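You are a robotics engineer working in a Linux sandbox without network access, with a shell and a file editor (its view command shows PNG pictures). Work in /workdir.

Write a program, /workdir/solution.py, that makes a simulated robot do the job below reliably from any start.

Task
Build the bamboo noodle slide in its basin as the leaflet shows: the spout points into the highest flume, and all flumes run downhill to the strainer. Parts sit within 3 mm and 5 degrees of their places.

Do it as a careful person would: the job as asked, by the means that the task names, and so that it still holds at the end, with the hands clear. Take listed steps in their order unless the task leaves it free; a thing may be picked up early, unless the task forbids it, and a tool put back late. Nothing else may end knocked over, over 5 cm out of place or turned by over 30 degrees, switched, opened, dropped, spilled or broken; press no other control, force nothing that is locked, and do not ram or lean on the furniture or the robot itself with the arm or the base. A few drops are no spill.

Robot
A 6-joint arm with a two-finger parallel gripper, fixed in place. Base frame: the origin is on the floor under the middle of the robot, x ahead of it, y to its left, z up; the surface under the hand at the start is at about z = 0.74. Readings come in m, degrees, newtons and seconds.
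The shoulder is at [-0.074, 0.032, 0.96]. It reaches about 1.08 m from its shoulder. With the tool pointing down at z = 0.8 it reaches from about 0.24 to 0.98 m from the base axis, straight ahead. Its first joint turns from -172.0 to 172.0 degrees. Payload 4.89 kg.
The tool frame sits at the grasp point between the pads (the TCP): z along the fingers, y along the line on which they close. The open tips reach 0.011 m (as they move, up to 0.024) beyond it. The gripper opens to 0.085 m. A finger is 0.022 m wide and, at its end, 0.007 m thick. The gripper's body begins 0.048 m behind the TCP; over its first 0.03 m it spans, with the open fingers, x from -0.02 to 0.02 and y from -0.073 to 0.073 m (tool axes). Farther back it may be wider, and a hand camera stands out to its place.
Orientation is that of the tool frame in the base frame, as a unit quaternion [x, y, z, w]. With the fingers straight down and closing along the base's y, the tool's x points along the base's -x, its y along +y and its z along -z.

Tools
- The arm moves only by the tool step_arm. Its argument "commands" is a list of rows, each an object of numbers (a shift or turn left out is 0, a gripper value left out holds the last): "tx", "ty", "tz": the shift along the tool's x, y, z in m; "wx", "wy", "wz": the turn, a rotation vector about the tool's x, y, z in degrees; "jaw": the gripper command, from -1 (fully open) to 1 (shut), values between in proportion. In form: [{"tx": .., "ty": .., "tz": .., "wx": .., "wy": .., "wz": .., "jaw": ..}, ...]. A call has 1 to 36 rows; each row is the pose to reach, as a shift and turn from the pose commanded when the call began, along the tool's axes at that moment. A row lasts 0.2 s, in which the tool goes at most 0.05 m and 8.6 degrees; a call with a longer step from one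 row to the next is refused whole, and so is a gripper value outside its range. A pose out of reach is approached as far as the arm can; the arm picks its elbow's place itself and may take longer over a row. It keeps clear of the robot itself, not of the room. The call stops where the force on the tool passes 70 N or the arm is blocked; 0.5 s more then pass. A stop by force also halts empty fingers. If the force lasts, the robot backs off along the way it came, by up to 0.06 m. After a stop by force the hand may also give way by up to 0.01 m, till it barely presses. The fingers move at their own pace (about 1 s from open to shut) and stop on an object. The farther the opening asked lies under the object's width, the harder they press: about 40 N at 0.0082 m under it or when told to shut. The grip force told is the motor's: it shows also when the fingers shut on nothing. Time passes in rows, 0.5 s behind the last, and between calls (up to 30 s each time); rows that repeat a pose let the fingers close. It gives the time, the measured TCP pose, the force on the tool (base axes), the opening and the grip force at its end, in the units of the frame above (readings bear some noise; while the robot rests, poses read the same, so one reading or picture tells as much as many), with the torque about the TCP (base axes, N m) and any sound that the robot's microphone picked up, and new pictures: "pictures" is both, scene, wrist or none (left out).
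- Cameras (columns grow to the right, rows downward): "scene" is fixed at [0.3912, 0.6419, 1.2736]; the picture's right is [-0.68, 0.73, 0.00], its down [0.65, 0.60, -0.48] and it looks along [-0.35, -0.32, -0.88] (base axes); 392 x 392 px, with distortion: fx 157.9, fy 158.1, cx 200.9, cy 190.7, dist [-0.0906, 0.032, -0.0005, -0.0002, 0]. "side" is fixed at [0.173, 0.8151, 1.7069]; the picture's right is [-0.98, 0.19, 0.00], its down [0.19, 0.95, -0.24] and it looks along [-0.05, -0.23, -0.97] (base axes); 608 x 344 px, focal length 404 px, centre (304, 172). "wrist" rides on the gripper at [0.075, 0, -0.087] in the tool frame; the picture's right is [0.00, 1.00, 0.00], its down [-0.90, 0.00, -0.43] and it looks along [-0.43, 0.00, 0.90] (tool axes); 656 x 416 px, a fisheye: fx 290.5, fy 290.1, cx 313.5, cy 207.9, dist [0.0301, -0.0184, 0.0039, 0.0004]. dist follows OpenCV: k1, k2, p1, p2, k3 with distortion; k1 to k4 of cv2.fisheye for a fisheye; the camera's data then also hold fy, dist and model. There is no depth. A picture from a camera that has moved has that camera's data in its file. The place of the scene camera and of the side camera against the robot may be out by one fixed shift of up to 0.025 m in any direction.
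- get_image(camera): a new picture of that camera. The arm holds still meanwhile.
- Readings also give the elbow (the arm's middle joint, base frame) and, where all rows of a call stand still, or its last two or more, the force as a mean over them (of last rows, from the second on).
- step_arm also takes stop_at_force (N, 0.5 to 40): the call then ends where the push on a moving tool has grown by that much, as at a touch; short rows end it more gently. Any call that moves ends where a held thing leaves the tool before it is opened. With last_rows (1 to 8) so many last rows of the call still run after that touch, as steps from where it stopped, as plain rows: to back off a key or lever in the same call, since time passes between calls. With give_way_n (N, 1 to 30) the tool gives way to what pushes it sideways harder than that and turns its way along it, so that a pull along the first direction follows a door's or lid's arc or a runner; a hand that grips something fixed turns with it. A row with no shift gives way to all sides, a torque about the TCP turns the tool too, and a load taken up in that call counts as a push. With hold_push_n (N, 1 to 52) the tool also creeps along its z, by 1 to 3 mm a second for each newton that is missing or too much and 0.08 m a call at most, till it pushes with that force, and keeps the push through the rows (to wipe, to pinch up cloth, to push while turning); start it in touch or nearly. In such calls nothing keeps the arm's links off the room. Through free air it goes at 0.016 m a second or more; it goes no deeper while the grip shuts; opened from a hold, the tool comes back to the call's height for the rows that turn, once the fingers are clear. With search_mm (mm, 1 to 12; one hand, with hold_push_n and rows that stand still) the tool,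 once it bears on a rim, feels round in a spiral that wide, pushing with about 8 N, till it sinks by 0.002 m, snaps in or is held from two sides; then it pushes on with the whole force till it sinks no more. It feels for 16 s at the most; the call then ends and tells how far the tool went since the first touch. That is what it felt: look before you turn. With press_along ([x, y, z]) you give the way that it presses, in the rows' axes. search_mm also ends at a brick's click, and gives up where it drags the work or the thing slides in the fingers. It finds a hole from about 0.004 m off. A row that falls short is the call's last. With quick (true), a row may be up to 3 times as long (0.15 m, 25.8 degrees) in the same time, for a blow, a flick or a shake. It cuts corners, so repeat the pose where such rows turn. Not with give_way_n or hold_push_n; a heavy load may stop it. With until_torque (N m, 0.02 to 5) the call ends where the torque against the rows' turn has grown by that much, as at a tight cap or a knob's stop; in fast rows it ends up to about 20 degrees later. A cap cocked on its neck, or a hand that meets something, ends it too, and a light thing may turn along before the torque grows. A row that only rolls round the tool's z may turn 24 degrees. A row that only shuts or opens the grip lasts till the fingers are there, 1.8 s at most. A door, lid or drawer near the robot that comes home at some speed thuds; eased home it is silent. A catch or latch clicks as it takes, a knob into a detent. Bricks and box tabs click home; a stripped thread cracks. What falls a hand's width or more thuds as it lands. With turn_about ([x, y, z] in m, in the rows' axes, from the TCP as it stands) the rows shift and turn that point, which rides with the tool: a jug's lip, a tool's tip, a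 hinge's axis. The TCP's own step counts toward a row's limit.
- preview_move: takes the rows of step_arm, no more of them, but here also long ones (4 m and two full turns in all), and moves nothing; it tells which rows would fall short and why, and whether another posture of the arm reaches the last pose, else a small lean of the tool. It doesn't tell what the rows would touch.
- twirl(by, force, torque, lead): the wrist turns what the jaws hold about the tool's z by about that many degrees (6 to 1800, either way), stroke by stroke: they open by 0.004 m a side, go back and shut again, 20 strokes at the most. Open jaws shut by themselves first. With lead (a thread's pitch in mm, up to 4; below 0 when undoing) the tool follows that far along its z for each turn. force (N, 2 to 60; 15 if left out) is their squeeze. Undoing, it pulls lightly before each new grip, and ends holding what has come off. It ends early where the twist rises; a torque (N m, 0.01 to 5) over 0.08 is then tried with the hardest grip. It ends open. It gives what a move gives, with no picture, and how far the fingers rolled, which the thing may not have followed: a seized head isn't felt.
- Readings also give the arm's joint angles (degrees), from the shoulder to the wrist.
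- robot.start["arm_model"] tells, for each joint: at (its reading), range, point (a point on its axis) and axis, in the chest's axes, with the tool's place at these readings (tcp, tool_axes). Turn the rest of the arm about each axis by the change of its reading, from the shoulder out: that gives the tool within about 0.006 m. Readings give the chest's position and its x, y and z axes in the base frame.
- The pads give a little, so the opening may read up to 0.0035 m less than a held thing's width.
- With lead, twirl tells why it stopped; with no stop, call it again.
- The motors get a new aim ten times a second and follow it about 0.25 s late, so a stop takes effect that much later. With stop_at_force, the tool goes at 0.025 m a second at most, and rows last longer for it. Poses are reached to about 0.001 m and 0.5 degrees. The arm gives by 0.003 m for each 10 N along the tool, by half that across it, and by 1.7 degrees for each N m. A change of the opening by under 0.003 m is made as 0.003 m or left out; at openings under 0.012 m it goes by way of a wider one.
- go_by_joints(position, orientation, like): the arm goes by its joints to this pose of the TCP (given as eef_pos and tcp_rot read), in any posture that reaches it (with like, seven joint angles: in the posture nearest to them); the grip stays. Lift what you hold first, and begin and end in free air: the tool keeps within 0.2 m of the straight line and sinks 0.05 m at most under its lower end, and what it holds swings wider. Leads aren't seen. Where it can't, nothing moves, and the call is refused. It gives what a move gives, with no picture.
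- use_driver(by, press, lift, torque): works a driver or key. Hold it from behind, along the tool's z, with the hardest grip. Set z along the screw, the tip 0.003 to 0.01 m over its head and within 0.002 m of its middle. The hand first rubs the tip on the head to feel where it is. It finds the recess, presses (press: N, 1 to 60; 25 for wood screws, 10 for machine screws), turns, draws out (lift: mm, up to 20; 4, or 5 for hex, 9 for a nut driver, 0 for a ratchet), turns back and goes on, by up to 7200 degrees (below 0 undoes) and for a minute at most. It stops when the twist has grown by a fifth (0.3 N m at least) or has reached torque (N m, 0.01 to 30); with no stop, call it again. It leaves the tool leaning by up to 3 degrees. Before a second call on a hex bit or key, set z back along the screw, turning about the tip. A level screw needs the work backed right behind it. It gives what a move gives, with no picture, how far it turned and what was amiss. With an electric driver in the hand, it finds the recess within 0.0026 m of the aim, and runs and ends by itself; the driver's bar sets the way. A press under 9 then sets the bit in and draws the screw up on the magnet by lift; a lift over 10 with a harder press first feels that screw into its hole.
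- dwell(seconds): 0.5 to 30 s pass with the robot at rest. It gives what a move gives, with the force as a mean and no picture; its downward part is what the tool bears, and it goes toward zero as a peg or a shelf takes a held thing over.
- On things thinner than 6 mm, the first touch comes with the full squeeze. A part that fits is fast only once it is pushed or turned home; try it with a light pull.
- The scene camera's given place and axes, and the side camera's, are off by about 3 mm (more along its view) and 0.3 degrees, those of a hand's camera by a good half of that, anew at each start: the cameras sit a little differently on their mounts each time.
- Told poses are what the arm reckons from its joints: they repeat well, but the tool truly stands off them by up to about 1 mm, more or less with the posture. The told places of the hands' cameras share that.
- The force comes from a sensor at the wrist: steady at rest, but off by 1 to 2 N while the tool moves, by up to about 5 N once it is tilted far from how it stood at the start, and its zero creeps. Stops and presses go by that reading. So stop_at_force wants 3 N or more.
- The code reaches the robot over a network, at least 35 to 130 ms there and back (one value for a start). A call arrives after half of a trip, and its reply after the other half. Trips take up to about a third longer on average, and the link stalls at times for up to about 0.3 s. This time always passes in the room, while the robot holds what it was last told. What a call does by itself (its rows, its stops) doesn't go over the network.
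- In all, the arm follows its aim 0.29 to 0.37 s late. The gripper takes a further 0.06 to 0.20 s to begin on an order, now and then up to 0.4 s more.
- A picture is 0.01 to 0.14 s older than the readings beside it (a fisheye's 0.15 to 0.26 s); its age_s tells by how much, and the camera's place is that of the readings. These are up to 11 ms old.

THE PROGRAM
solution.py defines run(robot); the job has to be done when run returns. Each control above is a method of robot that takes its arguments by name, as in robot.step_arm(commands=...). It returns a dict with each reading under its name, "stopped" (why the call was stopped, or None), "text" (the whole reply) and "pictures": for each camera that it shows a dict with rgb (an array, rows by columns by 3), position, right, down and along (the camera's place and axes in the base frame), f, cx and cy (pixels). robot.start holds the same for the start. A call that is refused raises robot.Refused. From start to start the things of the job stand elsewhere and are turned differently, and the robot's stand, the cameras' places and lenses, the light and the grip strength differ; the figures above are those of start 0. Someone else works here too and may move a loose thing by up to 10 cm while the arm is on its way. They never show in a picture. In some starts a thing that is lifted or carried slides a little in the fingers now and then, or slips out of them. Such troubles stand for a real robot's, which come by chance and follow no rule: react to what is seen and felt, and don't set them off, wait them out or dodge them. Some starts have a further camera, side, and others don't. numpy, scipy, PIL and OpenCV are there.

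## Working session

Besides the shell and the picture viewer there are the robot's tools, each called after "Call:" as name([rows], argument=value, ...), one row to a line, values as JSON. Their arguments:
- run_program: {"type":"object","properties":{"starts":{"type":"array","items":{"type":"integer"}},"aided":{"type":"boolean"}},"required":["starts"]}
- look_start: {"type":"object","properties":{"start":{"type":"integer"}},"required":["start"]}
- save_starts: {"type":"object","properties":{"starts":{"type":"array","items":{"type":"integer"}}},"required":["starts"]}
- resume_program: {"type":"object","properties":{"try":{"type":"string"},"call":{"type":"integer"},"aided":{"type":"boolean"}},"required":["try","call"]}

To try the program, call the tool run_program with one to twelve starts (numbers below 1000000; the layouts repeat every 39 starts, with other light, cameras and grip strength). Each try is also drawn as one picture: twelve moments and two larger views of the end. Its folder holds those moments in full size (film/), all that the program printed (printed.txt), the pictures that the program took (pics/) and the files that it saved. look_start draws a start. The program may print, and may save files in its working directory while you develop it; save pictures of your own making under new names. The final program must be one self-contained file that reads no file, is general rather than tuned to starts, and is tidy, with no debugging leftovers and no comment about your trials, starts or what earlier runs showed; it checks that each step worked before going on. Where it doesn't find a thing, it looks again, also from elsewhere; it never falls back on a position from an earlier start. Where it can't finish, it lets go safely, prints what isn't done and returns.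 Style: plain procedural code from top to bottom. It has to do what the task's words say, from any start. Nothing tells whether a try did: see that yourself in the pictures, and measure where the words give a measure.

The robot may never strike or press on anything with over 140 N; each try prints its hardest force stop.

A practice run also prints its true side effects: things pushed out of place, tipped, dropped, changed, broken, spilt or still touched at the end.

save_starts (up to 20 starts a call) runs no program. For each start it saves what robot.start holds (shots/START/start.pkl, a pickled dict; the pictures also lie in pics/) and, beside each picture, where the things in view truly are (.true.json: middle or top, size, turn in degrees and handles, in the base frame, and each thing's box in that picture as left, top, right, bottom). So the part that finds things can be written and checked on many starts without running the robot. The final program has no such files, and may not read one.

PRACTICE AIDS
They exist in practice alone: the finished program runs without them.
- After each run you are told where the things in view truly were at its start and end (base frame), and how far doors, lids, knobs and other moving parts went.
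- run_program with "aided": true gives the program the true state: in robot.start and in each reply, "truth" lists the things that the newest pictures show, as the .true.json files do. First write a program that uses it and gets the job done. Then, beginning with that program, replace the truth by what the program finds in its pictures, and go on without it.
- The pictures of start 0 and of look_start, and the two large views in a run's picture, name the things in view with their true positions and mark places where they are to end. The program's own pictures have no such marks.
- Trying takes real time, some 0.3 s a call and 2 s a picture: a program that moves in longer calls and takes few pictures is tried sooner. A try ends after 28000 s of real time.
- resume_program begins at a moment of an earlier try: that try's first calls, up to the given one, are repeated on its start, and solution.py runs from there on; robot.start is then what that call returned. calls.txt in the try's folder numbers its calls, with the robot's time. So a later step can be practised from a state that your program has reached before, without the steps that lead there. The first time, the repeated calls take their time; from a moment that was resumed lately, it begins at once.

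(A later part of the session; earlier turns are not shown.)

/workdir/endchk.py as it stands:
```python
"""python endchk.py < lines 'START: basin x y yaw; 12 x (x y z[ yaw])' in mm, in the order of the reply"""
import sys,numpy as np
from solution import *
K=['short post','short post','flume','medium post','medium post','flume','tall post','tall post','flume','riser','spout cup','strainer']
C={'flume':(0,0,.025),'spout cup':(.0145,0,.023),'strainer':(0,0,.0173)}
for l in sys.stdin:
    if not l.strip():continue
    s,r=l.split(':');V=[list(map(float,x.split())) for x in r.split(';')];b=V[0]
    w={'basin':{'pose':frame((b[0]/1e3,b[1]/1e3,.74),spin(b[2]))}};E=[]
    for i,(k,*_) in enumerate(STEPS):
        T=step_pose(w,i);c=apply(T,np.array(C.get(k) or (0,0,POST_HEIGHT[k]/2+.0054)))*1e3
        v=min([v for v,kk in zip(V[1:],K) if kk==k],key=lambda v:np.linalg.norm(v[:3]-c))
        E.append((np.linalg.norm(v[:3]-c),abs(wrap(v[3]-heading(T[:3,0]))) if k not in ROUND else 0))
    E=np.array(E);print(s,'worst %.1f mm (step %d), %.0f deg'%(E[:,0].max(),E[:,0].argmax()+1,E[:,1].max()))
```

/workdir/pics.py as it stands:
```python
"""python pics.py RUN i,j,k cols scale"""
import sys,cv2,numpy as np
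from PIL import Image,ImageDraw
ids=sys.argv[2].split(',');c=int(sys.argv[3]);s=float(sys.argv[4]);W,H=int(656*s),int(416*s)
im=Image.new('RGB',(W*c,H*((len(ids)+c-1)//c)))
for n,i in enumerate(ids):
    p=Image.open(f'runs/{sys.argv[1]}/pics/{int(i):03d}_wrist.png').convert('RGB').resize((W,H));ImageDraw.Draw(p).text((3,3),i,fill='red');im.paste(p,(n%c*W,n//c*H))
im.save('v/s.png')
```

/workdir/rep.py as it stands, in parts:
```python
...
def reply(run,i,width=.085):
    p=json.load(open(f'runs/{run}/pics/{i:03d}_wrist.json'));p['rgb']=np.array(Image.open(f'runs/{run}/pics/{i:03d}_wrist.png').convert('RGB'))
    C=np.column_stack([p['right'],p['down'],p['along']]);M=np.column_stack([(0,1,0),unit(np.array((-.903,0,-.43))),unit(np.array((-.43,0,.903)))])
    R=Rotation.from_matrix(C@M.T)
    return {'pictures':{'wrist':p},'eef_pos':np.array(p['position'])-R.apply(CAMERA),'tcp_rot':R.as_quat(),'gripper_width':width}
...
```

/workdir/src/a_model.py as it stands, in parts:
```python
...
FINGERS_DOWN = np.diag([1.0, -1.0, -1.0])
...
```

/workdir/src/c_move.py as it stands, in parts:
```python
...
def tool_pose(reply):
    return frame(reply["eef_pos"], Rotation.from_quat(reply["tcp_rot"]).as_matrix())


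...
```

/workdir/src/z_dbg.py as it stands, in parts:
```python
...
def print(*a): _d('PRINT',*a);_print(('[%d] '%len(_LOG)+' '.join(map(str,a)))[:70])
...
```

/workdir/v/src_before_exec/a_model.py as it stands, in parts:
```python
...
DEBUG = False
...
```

```bash
cd /workdir && python - <<'E'
import ast,re
src=open('solution.py').read();t=ast.parse(src)
names=[]
for n in t.body:
    if isinstance(n,(ast.FunctionDef,ast.ClassDef)):names.append(n.name)
    elif isinstance(n,ast.Assign):names+=[x.id for y in n.targets for x in ast.walk(y) if isinstance(x,ast.Name)]
print('unused',[n for n in names if len(re.findall(r'\b'+n+r'\b',src))<2])
print('dupes',[n for n in set(names) if names.count(n)>1])
for f in ast.walk(t):
    if isinstance(f,ast.FunctionDef):
        st={x.id for x in ast.walk(f) if isinstance(x,ast.Name) and isinstance(x.ctx,ast.Store)}|{a.arg for a in f.args.args}
        ld={x.id for x in ast.walk(f) if isinstance(x,ast.Name) and isinstance(x.ctx,ast.Load)}
        if st-ld-{'_'}:print(f.name,st-ld-{'_'})
print(re.findall(r'open\(|truth|pickle|DEBUG|start \d|\btrial runs?\b',src), src.count('print('))
E
grep -n '#' solution.py | grep -v -- '-----' | cut -c1-150 | sed -E 's/^([0-9]+):.*#/\1 #/' 
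```

```text
unused ['run']
dupes []
[] 3
16 # A part's frame has its origin in the middle of its underside and z up.
17 # A flume's x runs downhill, the cup's x along its spout.
23 # the closed upper end
32 # The leaflet's steps: part, place in the basin, height over its floor, turn.
50 # How a part rests when it has tipped over: turns about z, y and x.
54 # How far off a first guess of a pose may be, in mm along and degrees about x, y and z.
68 # from the first joint's axis
69 # how much wider than a part the fingers open
70 # heights over a grasp or a place
74 # Stands for pictures: along the basin, toward the leaflet, over the table, and the hand's turn.
177 # the wall that it leans on
178 # the robot's stand and foot
295 # an empty hand goes over all parts, should one have been moved
352 # the fingertips reach that far past the spot
439 # the fingers should close level
440 # another side is worth a try where one has failed
481 # what lies next to the basin gets hemmed in as the slide grows
658 # A surface is a pair of arrays: quadrilaterals and their colours.  Profiles are in mm.
852 # the two edges of such a face can't be told apart
927 # the wall's edges lie close together
1400 # it has begun to roll and needs a new grip
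```

Call:
run_program(starts=[2001,2002,2003,2004,2005,2006,2007,2008,2009,2010,2011,2012])

```text
start 2001: the program ran to its end; ended at 630 s after 311 calls; force stops 0; side effects: none; picture: runs/031_start2001/film.png
truly, at the start (base frame, m): somen slide basin middle [0.297, 0.566, 0.75], turned -92.0 degrees; short bamboo post middle [0.194, 0.375, 0.759], turned -106.0 degrees; short bamboo post middle [0.249, 0.348, 0.759], turned 104.0 degrees; bamboo flume middle [0.114, 0.464, 0.765], turned -97.0 degrees; medium bamboo post middle [0.357, 0.342, 0.78], turned 134.0 degrees; medium bamboo post middle [0.077, 0.329, 0.78], turned -35.0 degrees; bamboo flume middle [0.278, 0.755, 0.765], turned -5.0 degrees; tall bamboo post middle [0.259, 0.399, 0.801], turned -80.0 degrees; tall bamboo post middle [0.301, 0.346, 0.801], turned -67.0 degrees; bamboo flume middle [0.351, 0.823, 0.765], turned -2.0 degrees; bamboo riser middle [0.338, 0.293, 0.829], turned -89.0 degrees; spout cup middle [0.112, 0.753, 0.763], turned -104.0 degrees; noodle strainer middle [0.183, 0.836, 0.757], turned 88.0 degrees
truly, at the end (base frame, m): somen slide basin middle [0.297, 0.566, 0.75], turned -92.0 degrees; short bamboo post middle [0.225, 0.491, 0.767], turned -92.0 degrees; short bamboo post middle [0.229, 0.571, 0.767], turned 147.0 degrees; bamboo flume middle [0.227, 0.531, 0.801], turned 87.0 degrees; medium bamboo post middle [0.347, 0.475, 0.788], turned 147.0 degrees; medium bamboo post middle [0.267, 0.479, 0.788], turned -36.0 degrees; bamboo flume middle [0.306, 0.477, 0.843], turned 178.0 degrees; tall bamboo post middle [0.357, 0.517, 0.809], turned -100.0 degrees; tall bamboo post middle [0.361, 0.597, 0.809], turned -54.0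 degrees; bamboo flume middle [0.358, 0.557, 0.885], turned -93.0 degrees; bamboo riser middle [0.363, 0.658, 0.837], turned -59.0 degrees; spout cup middle [0.363, 0.643, 0.939], turned -93.0 degrees; noodle strainer middle [0.237, 0.628, 0.765], turned 40.0 degrees; slide leaflet middle [0.531, 0.562, 0.873], turned -89.0 degrees

start 2002: the program ran to its end; ended at 580 s after 297 calls; force stops 0; side effects: none; picture: runs/031_start2002/film.png
truly, at the start (base frame, m): somen slide basin middle [0.194, 0.612, 0.75], turned 96.0 degrees; short bamboo post middle [0.296, 0.432, 0.759], turned -84.0 degrees; short bamboo post middle [0.015, 0.427, 0.759], turned -133.0 degrees; bamboo flume middle [0.019, 0.598, 0.765], turned -87.0 degrees; medium bamboo post middle [-0.041, 0.554, 0.78], turned 142.0 degrees; medium bamboo post middle [0.023, 0.366, 0.78], turned -174.0 degrees; bamboo flume middle [0.195, 0.79, 0.765], turned 0.0 degrees; tall bamboo post middle [0.08, 0.436, 0.801], turned -122.0 degrees; tall bamboo post middle [0.115, 0.35, 0.801], turned -69.0 degrees; bamboo flume middle [0.263, 0.869, 0.765], turned -1.0 degrees; bamboo riser middle [0.273, 0.348, 0.829], turned -81.0 degrees; spout cup middle [0.019, 0.725, 0.763], turned 150.0 degrees; noodle strainer middle [-0.018, 0.82, 0.757], turned -38.0 degrees
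truly, at the end (base frame, m): somen slide basin middle [0.194, 0.613, 0.75], turned 96.0 degrees; short bamboo post middle [0.254, 0.697, 0.767], turned -62.0 degrees; short bamboo post middle [0.262, 0.618, 0.767], turned 173.0 degrees; bamboo flume middle [0.172, 0.699, 0.843], turned 6.0 degrees; medium bamboo post middle [0.132, 0.695, 0.788], turned 134.0 degrees; medium bamboo post middle [0.212, 0.703, 0.788], turned 177.0 degrees; bamboo flume middle [0.258, 0.658, 0.801], turned -84.0 degrees; tall bamboo post middle [0.128, 0.652, 0.809], turned -101.0 degrees; tall bamboo post middle [0.135, 0.573, 0.809], turned -64.0 degrees; bamboo flume middle [0.132, 0.613, 0.885], turned 96.0 degrees; bamboo riser middle [0.142, 0.511, 0.837], turned -41.0 degrees; spout cup middle [0.141, 0.527, 0.939], turned 95.0 degrees; noodle strainer middle [0.262, 0.561, 0.765], turned -76.0 degrees; slide leaflet middle [0.428, 0.592, 0.873], turned -90.0 degrees

start 2003: the program ran to its end; ended at 593 s after 306 calls; force stops 0; side effects: none; picture: runs/031_start2003/film.png
truly, at the start (base frame, m): somen slide basin middle [0.533, 0.351, 0.75], turned 44.0 degrees; short bamboo post middle [0.25, 0.289, 0.759], turned 139.0 degrees; short bamboo post middle [0.352, 0.232, 0.759], turned 46.0 degrees; bamboo flume middle [0.335, 0.395, 0.765], turned -136.0 degrees; medium bamboo post middle [0.397, 0.206, 0.78], turned 14.0 degrees; medium bamboo post middle [0.382, 0.153, 0.78], turned -40.0 degrees; bamboo flume middle [0.685, 0.444, 0.765], turned -47.0 degrees; tall bamboo post middle [0.452, 0.176, 0.801], turned -125.0 degrees; tall bamboo post middle [0.334, 0.292, 0.801], turned -112.0 degrees; bamboo flume middle [0.725,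 0.518, 0.765], turned 134.0 degrees; bamboo riser middle [0.358, 0.099, 0.829], turned -143.0 degrees; spout cup middle [0.434, 0.503, 0.763], turned -140.0 degrees; noodle strainer middle [0.512, 0.56, 0.757], turned -32.0 degrees
truly, at the end (base frame, m): somen slide basin middle [0.533, 0.351, 0.75], turned 44.0 degrees; short bamboo post middle [0.637, 0.357, 0.767], turned 108.0 degrees; short bamboo post middle [0.579, 0.301, 0.767], turned 120.0 degrees; bamboo flume middle [0.586, 0.422, 0.843], turned -46.0 degrees; medium bamboo post middle [0.614, 0.393, 0.788], turned 42.0 degrees; medium bamboo post middle [0.558, 0.451, 0.788], turned -12.0 degrees; bamboo flume middle [0.607, 0.328, 0.801], turned -136.0 degrees; tall bamboo post middle [0.523, 0.428, 0.809], turned -100.0 degrees; tall bamboo post middle [0.465, 0.372, 0.809], turned -114.0 degrees; bamboo flume middle [0.495, 0.4, 0.885], turned 45.0 degrees; bamboo riser middle [0.421, 0.33, 0.837], turned -101.0 degrees; spout cup middle [0.432, 0.34, 0.939], turned 44.0 degrees; noodle strainer middle [0.533, 0.266, 0.765], turned -66.0 degrees; slide leaflet middle [0.696, 0.16, 0.873], turned -135.0 degrees

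start 2004: the program ran to its end; ended at 661 s after 326 calls; force stops 0; side effects: none; picture: runs/031_start2004/film.png
truly, at the start (base frame, m): somen slide basin middle [0.207, 0.643, 0.75], turned -91.0 degrees; short bamboo post middle [0.04, 0.524, 0.759], turned 41.0 degrees; short bamboo post middle [0.015, 0.395, 0.759], turned -105.0 degrees; bamboo flume middle [0.012, 0.646, 0.765], turned -89.0 degrees; medium bamboo post middle [-0.02, 0.51, 0.78], turned 30.0 degrees; medium bamboo post middle [0.068, 0.443, 0.78], turned 3.0 degrees; bamboo flume middle [0.182, 0.825, 0.765], turned 169.0 degrees; tall bamboo post middle [0.151, 0.449, 0.801], turned -104.0 degrees; tall bamboo post middle [0.162, 0.382, 0.801], turned -110.0 degrees; bamboo flume middle [0.202, 0.907, 0.765], turned 3.0 degrees; bamboo riser middle [0.276, 0.425, 0.829], turned -113.0 degrees; spout cup middle [0.046, 0.83, 0.763], turned -176.0 degrees; noodle strainer middle [0.0, 0.903, 0.757], turned 89.0 degrees
truly, at the end (base frame, m): somen slide basin middle [0.207, 0.643, 0.75], turned -91.0 degrees; short bamboo post middle [0.137, 0.567, 0.767], turned 29.0 degrees; short bamboo post middle [0.138, 0.647, 0.767], turned -104.0 degrees; bamboo flume middle [0.218, 0.555, 0.843], turned 178.0 degrees; medium bamboo post middle [0.259, 0.554, 0.788], turned -2.0 degrees; medium bamboo post middle [0.179, 0.556, 0.788], turned 14.0 degrees; bamboo flume middle [0.137, 0.607, 0.801], turned 89.0 degrees; tall bamboo post middle [0.268, 0.596, 0.809], turned -120.0 degrees; tall bamboo post middle [0.269, 0.676, 0.809], turned -96.0 degrees; bamboo flume middle [0.269, 0.636, 0.885], turned -91.0 degrees; bamboo riser middle [0.271, 0.737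, 0.837], turned -96.0 degrees; spout cup middle [0.271, 0.722, 0.939], turned -91.0 degrees; noodle strainer middle [0.146, 0.704, 0.765], turned 73.0 degrees; slide leaflet middle [0.429, 0.655, 0.873], turned -90.0 degrees
Setback: the spout cup is gone from its place.

start 2005: the program ran to its end; ended at 687 s after 353 calls; force stops 0; side effects: none; picture: runs/031_start2005/film.png
truly, at the start (base frame, m): somen slide basin middle [0.188, 0.657, 0.75], turned -100.0 degrees; short bamboo post middle [0.147, 0.469, 0.759], turned 175.0 degrees; short bamboo post middle [0.028, 0.534, 0.759], turned 6.0 degrees; bamboo flume middle [0.012, 0.665, 0.765], turned -89.0 degrees; medium bamboo post middle [0.286, 0.465, 0.78], turned 58.0 degrees; medium bamboo post middle [0.018, 0.415, 0.78], turned -88.0 degrees; bamboo flume middle [0.201, 0.848, 0.765], turned 3.0 degrees; tall bamboo post middle [0.205, 0.461, 0.801], turned -108.0 degrees; tall bamboo post middle [0.157, 0.412, 0.801], turned -82.0 degrees; bamboo flume middle [0.203, 0.92, 0.765], turned 2.0 degrees; bamboo riser middle [0.218, 0.383, 0.829], turned -104.0 degrees; spout cup middle [-0.02, 0.81, 0.763], turned 16.0 degrees; noodle strainer middle [0.008, 0.912, 0.757], turned -176.0 degrees; slide leaflet middle [0.436, 0.629, 0.873], turned -90.0 degrees
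truly, at the end (base frame, m): somen slide basin middle [0.188, 0.657, 0.75], turned -100.0 degrees; short bamboo post middle [0.121, 0.671, 0.767], turned 115.0 degrees; short bamboo post middle [0.107, 0.592, 0.767], turned -5.0 degrees; bamboo flume middle [0.187, 0.568, 0.843], turned 170.0 degrees; medium bamboo post middle [0.147, 0.575, 0.788], turned 95.0 degrees; medium bamboo post middle [0.226, 0.561, 0.788], turned -99.0 degrees; bamboo flume middle [0.115, 0.632, 0.801], turned 80.0 degrees; tall bamboo post middle [0.24, 0.601, 0.809], turned -103.0 degrees; tall bamboo post middle [0.255, 0.68, 0.809], turned -80.0 degrees; bamboo flume middle [0.247, 0.641, 0.885], turned -100.0 degrees; bamboo riser middle [0.265, 0.739, 0.837], turned -100.0 degrees; spout cup middle [0.263, 0.725, 0.939], turned -100.0 degrees; noodle strainer middle [0.136, 0.726, 0.765], turned 172.0 degrees; slide leaflet middle [0.436, 0.629, 0.873], turned -90.0 degrees
Setback: the flume could not be set in its place.

start 2006: the program ran to its end; ended at 562 s after 298 calls; force stops 0; side effects: none; picture: runs/031_start2006/film.png
truly, at the start (base frame, m): somen slide basin middle [0.247, 0.597, 0.75], turned -94.0 degrees; short bamboo post middle [0.066, 0.44, 0.759], turned 35.0 degrees; short bamboo post middle [0.241, 0.399, 0.759], turned 17.0 degrees; bamboo flume middle [0.076, 0.558, 0.765], turned -87.0 degrees; medium bamboo post middle [0.455, 0.34, 0.78], turned -101.0 degrees; medium bamboo post middle [0.078, 0.704, 0.78], turned -1.0 degrees; bamboo flume middle [0.206, 0.791, 0.765], turned -8.0 degrees; tall bamboo post middle [0.171, 0.41, 0.801], turned -101.0 degrees; tall bamboo post middle [0.264, 0.344, 0.801],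 turned -76.0 degrees; bamboo flume middle [0.231, 0.87, 0.765], turned -2.0 degrees; bamboo riser middle [0.347, 0.401, 0.829], turned -105.0 degrees; spout cup middle [0.012, 0.725, 0.763], turned -93.0 degrees; noodle strainer middle [0.034, 0.837, 0.757], turned -176.0 degrees
truly, at the end (base frame, m): somen slide basin middle [0.247, 0.597, 0.75], turned -94.0 degrees; short bamboo post middle [0.173, 0.524, 0.767], turned 15.0 degrees; short bamboo post middle [0.178, 0.604, 0.767], turned 43.0 degrees; bamboo flume middle [0.254, 0.509, 0.843], turned 176.0 degrees; medium bamboo post middle [0.294, 0.506, 0.788], turned -72.0 degrees; medium bamboo post middle [0.214, 0.511, 0.788], turned -21.0 degrees; bamboo flume middle [0.175, 0.564, 0.801], turned 86.0 degrees; tall bamboo post middle [0.305, 0.547, 0.809], turned -118.0 degrees; tall bamboo post middle [0.311, 0.627, 0.809], turned -65.0 degrees; bamboo flume middle [0.307, 0.586, 0.885], turned -94.0 degrees; bamboo riser middle [0.314, 0.688, 0.837], turned -94.0 degrees; spout cup middle [0.314, 0.672, 0.939], turned -94.0 degrees; noodle strainer middle [0.188, 0.661, 0.765], turned 166.0 degrees; slide leaflet middle [0.482, 0.61, 0.873], turned -89.0 degrees

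start 2007: the program ran to its end; ended at 645 s after 329 calls; force stops 0; side effects: none; picture: runs/031_start2007/film.png
truly, at the start (base frame, m): somen slide basin middle [0.298, 0.538, 0.75], turned -84.0 degrees; short bamboo post middle [0.143, 0.459, 0.759], turned -106.0 degrees; short bamboo post middle [0.126, 0.304, 0.759], turned -15.0 degrees; bamboo flume middle [0.085, 0.526, 0.765], turned -90.0 degrees; medium bamboo post middle [0.25, 0.363, 0.78], turned 62.0 degrees; medium bamboo post middle [0.168, 0.36, 0.78], turned 14.0 degrees; bamboo flume middle [0.235, 0.74, 0.765], turned -14.0 degrees; tall bamboo post middle [0.306, 0.366, 0.801], turned -102.0 degrees; tall bamboo post middle [0.257, 0.289, 0.801], turned -116.0 degrees; bamboo flume middle [0.336, 0.822, 0.765], turned 2.0 degrees; bamboo riser middle [0.321, 0.319, 0.829], turned -71.0 degrees; spout cup middle [0.102, 0.656, 0.763], turned 46.0 degrees; noodle strainer middle [0.122, 0.832, 0.757], turned -65.0 degrees; slide leaflet middle [0.529, 0.555, 0.873], turned -90.0 degrees
truly, at the end (base frame, m): somen slide basin middle [0.298, 0.538, 0.75], turned -85.0 degrees; short bamboo post middle [0.23, 0.534, 0.767], turned -155.0 degrees; short bamboo post middle [0.237, 0.454, 0.767], turned -24.0 degrees; bamboo flume middle [0.319, 0.452, 0.843], turned -174.0 degrees; medium bamboo post middle [0.36, 0.456, 0.788], turned 66.0 degrees; medium bamboo post middle [0.28, 0.448, 0.788], turned 4.0 degrees; bamboo flume middle [0.233, 0.494, 0.801], turned 95.0 degrees; tall bamboo post middle [0.364, 0.498, 0.809], turned -110.0 degrees; tall bamboo post middle [0.356, 0.578, 0.809], turned -93.0 degrees; bamboo flume middle [0.36, 0.537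, 0.885], turned -85.0 degrees; bamboo riser middle [0.351, 0.639, 0.837], turned -51.0 degrees; spout cup middle [0.353, 0.624, 0.939], turned -85.0 degrees; noodle strainer middle [0.231, 0.591, 0.765], turned -103.0 degrees; slide leaflet middle [0.529, 0.555, 0.873], turned -90.0 degrees
Setback: the short post is gone from its place.

start 2008: the program ran to its end; ended at 590 s after 301 calls; force stops 0; side effects: none; picture: runs/031_start2008/film.png
truly, at the start (base frame, m): somen slide basin middle [0.193, 0.56, 0.75], turned -91.0 degrees; short bamboo post middle [0.048, 0.337, 0.759], turned -92.0 degrees; short bamboo post middle [0.111, 0.293, 0.759], turned 86.0 degrees; bamboo flume middle [0.004, 0.506, 0.765], turned -89.0 degrees; medium bamboo post middle [-0.02, 0.615, 0.78], turned 131.0 degrees; medium bamboo post middle [0.279, 0.349, 0.78], turned 156.0 degrees; bamboo flume middle [0.2, 0.734, 0.765], turned 0.0 degrees; tall bamboo post middle [0.125, 0.389, 0.801], turned -68.0 degrees; tall bamboo post middle [0.172, 0.355, 0.801], turned -85.0 degrees; bamboo flume middle [0.201, 0.818, 0.765], turned 6.0 degrees; bamboo riser middle [0.268, 0.291, 0.829], turned -98.0 degrees; spout cup middle [0.028, 0.696, 0.763], turned 9.0 degrees; noodle strainer middle [0.022, 0.779, 0.757], turned -173.0 degrees
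truly, at the end (base frame, m): somen slide basin middle [0.193, 0.56, 0.75], turned -91.0 degrees; short bamboo post middle [0.123, 0.484, 0.767], turned -95.0 degrees; short bamboo post middle [0.124, 0.564, 0.767], turned 115.0 degrees; bamboo flume middle [0.204, 0.473, 0.843], turned 179.0 degrees; medium bamboo post middle [0.164, 0.473, 0.788], turned 173.0 degrees; medium bamboo post middle [0.244, 0.471, 0.788], turned 169.0 degrees; bamboo flume middle [0.123, 0.525, 0.801], turned 88.0 degrees; tall bamboo post middle [0.253, 0.512, 0.809], turned -94.0 degrees; tall bamboo post middle [0.255, 0.593, 0.809], turned -73.0 degrees; bamboo flume middle [0.254, 0.553, 0.885], turned -92.0 degrees; bamboo riser middle [0.257, 0.653, 0.837], turned -71.0 degrees; spout cup middle [0.257, 0.639, 0.939], turned -91.0 degrees; noodle strainer middle [0.133, 0.621, 0.765], turned 170.0 degrees; slide leaflet middle [0.424, 0.568, 0.873], turned -92.0 degrees

start 2009: the program ran to its end; ended at 570 s after 300 calls; force stops 0; side effects: none; picture: runs/031_start2009/film.png
truly, at the start (base frame, m): somen slide basin middle [0.23, 0.603, 0.75], turned -90.0 degrees; short bamboo post middle [0.403, 0.364, 0.759], turned -178.0 degrees; short bamboo post middle [0.044, 0.408, 0.759], turned 45.0 degrees; bamboo flume middle [0.048, 0.575, 0.765], turned -125.0 degrees; medium bamboo post middle [0.189, 0.41, 0.78], turned -179.0 degrees; medium bamboo post middle [0.055, 0.343, 0.78], turned -108.0 degrees; bamboo flume middle [0.265, 0.791, 0.765], turned -12.0 degrees; tall bamboo post middle [0.144, 0.409, 0.801], turned -105.0 degrees; tall bamboo post middle [0.297, 0.433, 0.801], turned -64.0 degrees; bamboo flume middle [0.167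, 0.871, 0.765], turned -3.0 degrees; bamboo riser middle [0.276, 0.373, 0.829], turned -75.0 degrees; spout cup middle [0.065, 0.763, 0.763], turned -128.0 degrees; noodle strainer middle [0.042, 0.87, 0.757], turned 0.0 degrees; slide leaflet middle [0.469, 0.616, 0.873], turned -88.0 degrees
truly, at the end (base frame, m): somen slide basin middle [0.23, 0.603, 0.75], turned -90.0 degrees; short bamboo post middle [0.161, 0.605, 0.767], turned -149.0 degrees; short bamboo post middle [0.161, 0.525, 0.767], turned 30.0 degrees; bamboo flume middle [0.243, 0.515, 0.843], turned 180.0 degrees; medium bamboo post middle [0.284, 0.515, 0.788], turned -153.0 degrees; medium bamboo post middle [0.204, 0.515, 0.788], turned -93.0 degrees; bamboo flume middle [0.161, 0.565, 0.801], turned 90.0 degrees; tall bamboo post middle [0.292, 0.637, 0.809], turned -104.0 degrees; tall bamboo post middle [0.292, 0.557, 0.809], turned -51.0 degrees; bamboo flume middle [0.291, 0.597, 0.885], turned -90.0 degrees; bamboo riser middle [0.292, 0.698, 0.837], turned -55.0 degrees; spout cup middle [0.292, 0.683, 0.939], turned -89.0 degrees; noodle strainer middle [0.167, 0.662, 0.765], turned -16.0 degrees; slide leaflet middle [0.469, 0.616, 0.873], turned -88.0 degrees

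start 2010: the program ran to its end; ended at 604 s after 305 calls; force stops 0; side effects: none; picture: runs/031_start2010/film.png
truly, at the start (base frame, m): somen slide basin middle [0.238, 0.532, 0.75], turned -86.0 degrees; short bamboo post middle [0.11, 0.346, 0.759], turned 90.0 degrees; short bamboo post middle [0.087, 0.4, 0.759], turned -155.0 degrees; bamboo flume middle [0.067, 0.548, 0.765], turned -98.0 degrees; medium bamboo post middle [0.049, 0.312, 0.78], turned -170.0 degrees; medium bamboo post middle [0.018, 0.367, 0.78], turned 65.0 degrees; bamboo flume middle [0.183, 0.726, 0.765], turned 17.0 degrees; tall bamboo post middle [0.263, 0.331, 0.801], turned -92.0 degrees; tall bamboo post middle [0.173, 0.333, 0.801], turned -105.0 degrees; bamboo flume middle [0.256, 0.823, 0.765], turned -6.0 degrees; bamboo riser middle [0.342, 0.289, 0.829], turned -92.0 degrees; spout cup middle [0.04, 0.691, 0.763], turned -89.0 degrees; noodle strainer middle [0.107, 0.847, 0.757], turned -153.0 degrees; slide leaflet middle [0.482, 0.569, 0.873], turned -91.0 degrees
truly, at the end (base frame, m): somen slide basin middle [0.238, 0.532, 0.75], turned -86.0 degrees; short bamboo post middle [0.169, 0.529, 0.767], turned -26.0 degrees; short bamboo post middle [0.175, 0.449, 0.767], turned -167.0 degrees; bamboo flume middle [0.172, 0.489, 0.801], turned 94.0 degrees; medium bamboo post middle [0.298, 0.448, 0.788], turned -180.0 degrees; medium bamboo post middle [0.218, 0.442, 0.788], turned 84.0 degrees; bamboo flume middle [0.258, 0.444, 0.843], turned -176.0 degrees; tall bamboo post middle [0.297, 0.57, 0.809], turned -74.0 degrees; tall bamboo post middle [0.303, 0.49, 0.809], turned -114.0 degrees; bamboo flume middle [0.3, 0.529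, 0.885], turned -86.0 degrees; bamboo riser middle [0.292, 0.631, 0.837], turned -75.0 degrees; spout cup middle [0.294, 0.616, 0.939], turned -86.0 degrees; noodle strainer middle [0.171, 0.586, 0.765], turned -164.0 degrees; slide leaflet middle [0.482, 0.569, 0.873], turned -91.0 degrees

start 2011: the program ran to its end; ended at 558 s after 304 calls; force stops 0; side effects: none; picture: runs/031_start2011/film.png
truly, at the start (base frame, m): somen slide basin middle [0.238, 0.533, 0.75], turned -81.0 degrees; short bamboo post middle [0.077, 0.264, 0.759], turned -99.0 degrees; short bamboo post middle [0.033, 0.421, 0.759], turned -130.0 degrees; bamboo flume middle [0.058, 0.541, 0.765], turned -101.0 degrees; medium bamboo post middle [0.436, 0.298, 0.78], turned 116.0 degrees; medium bamboo post middle [0.093, 0.341, 0.78], turned 9.0 degrees; bamboo flume middle [0.272, 0.728, 0.765], turned -8.0 degrees; tall bamboo post middle [0.24, 0.358, 0.801], turned -109.0 degrees; tall bamboo post middle [0.161, 0.311, 0.801], turned -111.0 degrees; bamboo flume middle [0.255, 0.804, 0.765], turned -3.0 degrees; bamboo riser middle [0.331, 0.338, 0.829], turned -61.0 degrees; spout cup middle [0.056, 0.731, 0.763], turned -54.0 degrees; noodle strainer middle [0.109, 0.828, 0.757], turned -63.0 degrees; slide leaflet middle [0.482, 0.557, 0.873], turned -89.0 degrees
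truly, at the end (base frame, m): somen slide basin middle [0.238, 0.533, 0.75], turned -81.0 degrees; short bamboo post middle [0.17, 0.525, 0.767], turned -60.0 degrees; short bamboo post middle [0.182, 0.446, 0.767], turned -167.0 degrees; bamboo flume middle [0.264, 0.449, 0.843], turned -171.0 degrees; medium bamboo post middle [0.305, 0.455, 0.788], turned 139.0 degrees; medium bamboo post middle [0.226, 0.442, 0.788], turned 1.0 degrees; bamboo flume middle [0.176, 0.486, 0.801], turned 99.0 degrees; tall bamboo post middle [0.306, 0.498, 0.809], turned -115.0 degrees; tall bamboo post middle [0.294, 0.576, 0.809], turned -102.0 degrees; bamboo flume middle [0.3, 0.537, 0.885], turned -81.0 degrees; bamboo riser middle [0.285, 0.637, 0.837], turned -37.0 degrees; spout cup middle [0.287, 0.622, 0.939], turned -81.0 degrees; noodle strainer middle [0.167, 0.583, 0.765], turned -70.0 degrees; slide leaflet middle [0.482, 0.557, 0.873], turned -89.0 degrees

start 2012: the program ran to its end; ended at 587 s after 307 calls; force stops 0; side effects: none; picture: runs/031_start2012/film.png
truly, at the start (base frame, m): somen slide basin middle [0.226, 0.611, 0.75], turned -90.0 degrees; short bamboo post middle [0.134, 0.36, 0.759], turned 23.0 degrees; short bamboo post middle [0.071, 0.481, 0.759], turned 41.0 degrees; bamboo flume middle [0.057, 0.642, 0.765], turned -98.0 degrees; medium bamboo post middle [0.401, 0.38, 0.78], turned -173.0 degrees; medium bamboo post middle [0.252, 0.361, 0.78], turned -101.0 degrees; bamboo flume middle [0.242, 0.801, 0.765], turned -3.0 degrees; tall bamboo post middle [0.336, 0.446, 0.801], turned -61.0 degrees; tall bamboo post middle [0.182, 0.415, 0.801], turned -59.0 degrees; bamboo flume middle [0.233,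 0.869, 0.765], turned -2.0 degrees; bamboo riser middle [0.28, 0.443, 0.829], turned -116.0 degrees; spout cup middle [0.036, 0.78, 0.763], turned 172.0 degrees; noodle strainer middle [0.077, 0.854, 0.757], turned 89.0 degrees; slide leaflet middle [0.475, 0.663, 0.873], turned -90.0 degrees
truly, at the end (base frame, m): somen slide basin middle [0.226, 0.611, 0.75], turned -90.0 degrees; short bamboo post middle [0.157, 0.613, 0.767], turned 22.0 degrees; short bamboo post middle [0.157, 0.533, 0.767], turned 24.0 degrees; bamboo flume middle [0.238, 0.523, 0.843], turned 179.0 degrees; medium bamboo post middle [0.199, 0.524, 0.788], turned -128.0 degrees; medium bamboo post middle [0.279, 0.523, 0.788], turned -87.0 degrees; bamboo flume middle [0.157, 0.573, 0.801], turned 89.0 degrees; tall bamboo post middle [0.287, 0.564, 0.809], turned -111.0 degrees; tall bamboo post middle [0.288, 0.644, 0.809], turned -50.0 degrees; bamboo flume middle [0.287, 0.604, 0.885], turned -91.0 degrees; bamboo riser middle [0.288, 0.705, 0.837], turned -105.0 degrees; spout cup middle [0.288, 0.69, 0.939], turned -91.0 degrees; noodle strainer middle [0.164, 0.67, 0.765], turned 75.0 degrees; slide leaflet middle [0.475, 0.663, 0.873], turned -90.0 degrees
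```

```bash
cd /workdir && python endchk.py <<'E'
2001: 297 566 -92;225 491 767;229 571 767;227 531 801 87;347 475 788;267 479 788;306 477 843 178;357 517 809;361 597 809;358 557 885 -93;363 658 837;363 643 939 -93;237 628 765
2002: 194 613 96;254 697 767;262 618 767;172 699 843 6;132 695 788;212 703 788;258 658 801 -84;128 652 809;135 573 809;132 613 885 96;142 511 837;141 527 939 95;262 561 765
2003: 533 351 44;637 357 767;579 301 767;586 422 843 -46;614 393 788;558 451 788;607 328 801 -136;523 428 809;465 372 809;495 400 885 45;421 330 837;432 340 939 44;533 266 765
2004: 207 643 -91;137 567 767;138 647 767;218 555 843 178;259 554 788;179 556 788;137 607 801 89;268 596 809;269 676 809;269 636 885 -91;271 737 837;271 722 939 -91;146 704 765
2005: 188 657 -100;121 671 767;107 592 767;187 568 843 170;147 575 788;226 561 788;115 632 801 80;240 601 809;255 680 809;247 641 885 -100;265 739 837;263 725 939 -100;136 726 765
2006: 247 597 -94;173 524 767;178 604 767;254 509 843 176;294 506 788;214 511 788;175 564 801 86;305 547 809;311 627 809;307 586 885 -94;314 688 837;314 672 939 -94;188 661 765
2007: 298 538 -85;230 534 767;237 454 767;319 452 843 -174;360 456 788;280 448 788;233 494 801 95;364 498 809;356 578 809;360 537 885 -85;351 639 837;353 624 939 -85;231 591 765
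2008: 193 560 -91;123 484 767;124 564 767;204 473 843 179;164 473 788;244 471 788;123 525 801 88;253 512 809;255 593 809;254 553 885 -92;257 653 837;257 639 939 -91;133 621 765
2009: 230 603 -90;161 605 767;161 525 767;243 515 843 180;284 515 788;204 515 788;161 565 801 90;292 637 809;292 557 809;291 597 885 -90;292 698 837;292 683 939 -89;167 662 765
2010: 238 532 -86;169 529 767;175 449 767;172 489 801 94;298 448 788;218 442 788;258 444 843 -176;297 570 809;303 490 809;300 529 885 -86;292 631 837;294 616 939 -86;171 586 765
2011: 238 533 -81;170 525 767;182 446 767;264 449 843 -171;305 455 788;226 442 788;176 486 801 99;306 498 809;294 576 809;300 537 885 -81;285 637 837;287 622 939 -81;167 583 765
2012: 226 611 -90;157 613 767;157 533 767;238 523 843 179;199 524 788;279 523 788;157 573 801 89;287 564 809;288 644 809;287 604 885 -91;288 705 837;288 690 939 -91;164 670 765
E
python - <<'E'
from rep import *
import os
r='031_start2005'
for f in sorted(glob.glob(f'runs/{r}/pics/*wrist.png')):
    i=int(os.path.basename(f)[:3]);o=reply(r,i);print(i,(o['eef_pos']*1000).round().astype(int).tolist(),end=' ')
E
```

```text
2001 worst 2.0 mm (step 7), 1 deg
2002 worst 1.4 mm (step 5), 1 deg
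2003 worst 1.1 mm (step 2), 1 deg
2004 worst 1.6 mm (step 4), 1 deg
2005 worst 1.2 mm (step 1), 0 deg
2006 worst 1.6 mm (step 11), 0 deg
2007 worst 1.2 mm (step 6), 1 deg
2008 worst 2.3 mm (step 4), 1 deg
2009 worst 1.1 mm (step 2), 1 deg
2010 worst 1.4 mm (step 10), 0 deg
2011 worst 1.8 mm (step 7), 0 deg
2012 worst 2.0 mm (step 7), 1 deg
0 [370, 329, 1008] 4 [192, 410, 1070] 8 [184, 660, 1069] 13 [185, 660, 1069] 19 [195, 483, 1069] 23 [38, 512, 1069] 27 [87, 675, 1069] 30 [118, 799, 1070] 34 [238, 778, 1070] 38 [185, 658, 909] 42 [186, 658, 909] 48 [186, 658, 909] 52 [7, 913, 827] 56 [5, 912, 773] 62 [133, 726, 817] 65 [135, 725, 796] 68 [134, 726, 780] 72 [134, 725, 835] 76 [26, 534, 825] 79 [26, 533, 769] 85 [104, 593, 812] 87 [105, 592, 793] 91 [105, 592, 778] 94 [105, 592, 832] 99 [143, 470, 825] 103 [142, 470, 769] 109 [119, 673, 811] 112 [120, 674, 793] 116 [119, 672, 790] 119 [120, 673, 792] 124 [121, 674, 778] 127 [120, 673, 832] 132 [198, 848, 843] 136 [198, 848, 788] 141 [112, 631, 859] 143 [112, 631, 840] 147 [113, 630, 825] 150 [113, 630, 880] 154 [285, 465, 864] 157 [284, 465, 809] 163 [143, 575, 852] 165 [145, 575, 832] 168 [145, 576, 817] 171 [145, 576, 872] 176 [15, 416, 856] 179 [15, 414, 800] 185 [223, 562, 842] 187 [224, 561, 822] 190 [225, 561, 808] 193 [225, 560, 863] 197 [9, 665, 844] 200 [10, 665, 789] 207 [186, 567, 902] 209 [185, 569, 881] 212 [186, 568, 867] 215 [186, 568, 922] 220 [203, 461, 906] 223 [204, 461, 851] 229 [239, 601, 894] 232 [240, 600, 874] 235 [240, 601, 859] 238 [240, 600, 914] 242 [154, 412, 898] 246 [155, 412, 843] 252 [253, 680, 885] 254 [253, 679, 867] 257 [253, 679, 851] 261 [252, 680, 905] 264 [201, 920, 843] 267 [201, 919, 789] 274 [246, 641, 945] 277 [244, 642, 953] 280 [245, 642, 944] 283 [243, 647, 946] 287 [200, 919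, 821] 296 [196, 484, 1069] 299 [38, 509, 1070] 302 [86, 675, 1070] 305 [119, 798, 1070] 308 [237, 779, 1070] 314 [202, 921, 846] 317 [202, 922, 791] 324 [245, 641, 944] 326 [246, 641, 927] 329 [246, 641, 911] 332 [246, 641, 966] 336 [217, 382, 954] 340 [216, 383, 899] 346 [263, 739, 942] 348 [264, 741, 923] 351 [264, 740, 907] 354 [264, 740, 962] 360 [-36, 806, 836] 363 [-37, 806, 781] 369 [263, 741, 992] 371 [264, 741, 973] 375 [265, 741, 957] 378 [265, 741, 1012] 381 [196, 483, 1070] 384 [38, 511, 1070] 387 [87, 674, 1069] 390 [117, 798, 1069] 393 [237, 778, 1069] 396 [87, 675, 1069] 
```

View /workdir/runs/031_start2005/film.png

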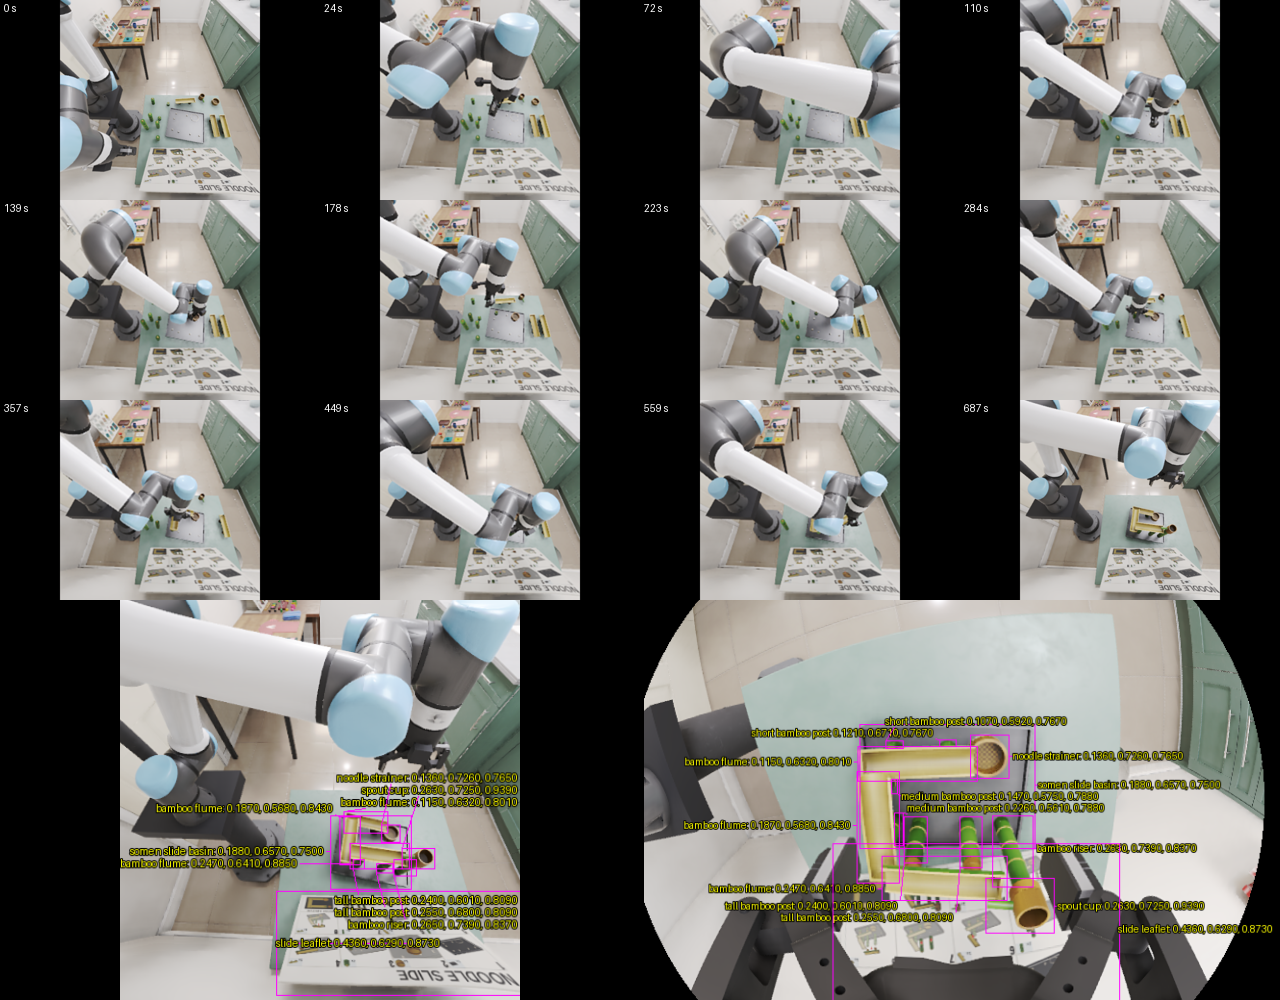

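```bash
cd /workdir && python pics.py 031_start2005 267,274,277,280,283,324 3 0.66; python - <<'E'
from rep import *
r='031_start2005'
for i in (267,274,277,280,283,287,317,324):
    T=tool_pose(reply(r,i));print(i,(T[:3,3]*1000).round(1),Rotation.from_matrix(T[:3,:3]@FINGERS_DOWN).as_euler('xyz',degrees=True).round(1))
E
```

```text
267 [200.6 919.5 789.1] [-7.800e+00  1.000e-01 -1.775e+02]
274 [245.6 641.3 945.2] [-7.8  0.2 80.3]
277 [243.8 641.6 952.5] [-4.1 -0.6 80.2]
280 [245.5 642.  944.2] [-8.   0.3 79.7]
283 [242.8 646.7 946.3] [-17.4  -3.   80.3]
287 [200.2 918.8 820.6] [ -15.2   -0.4 -178.4]
317 [202.2 921.5 790.6] [8.5 0.5 2.4]
324 [244.8 641.2 943.9] [  8.1   0.2 -99.7]
```

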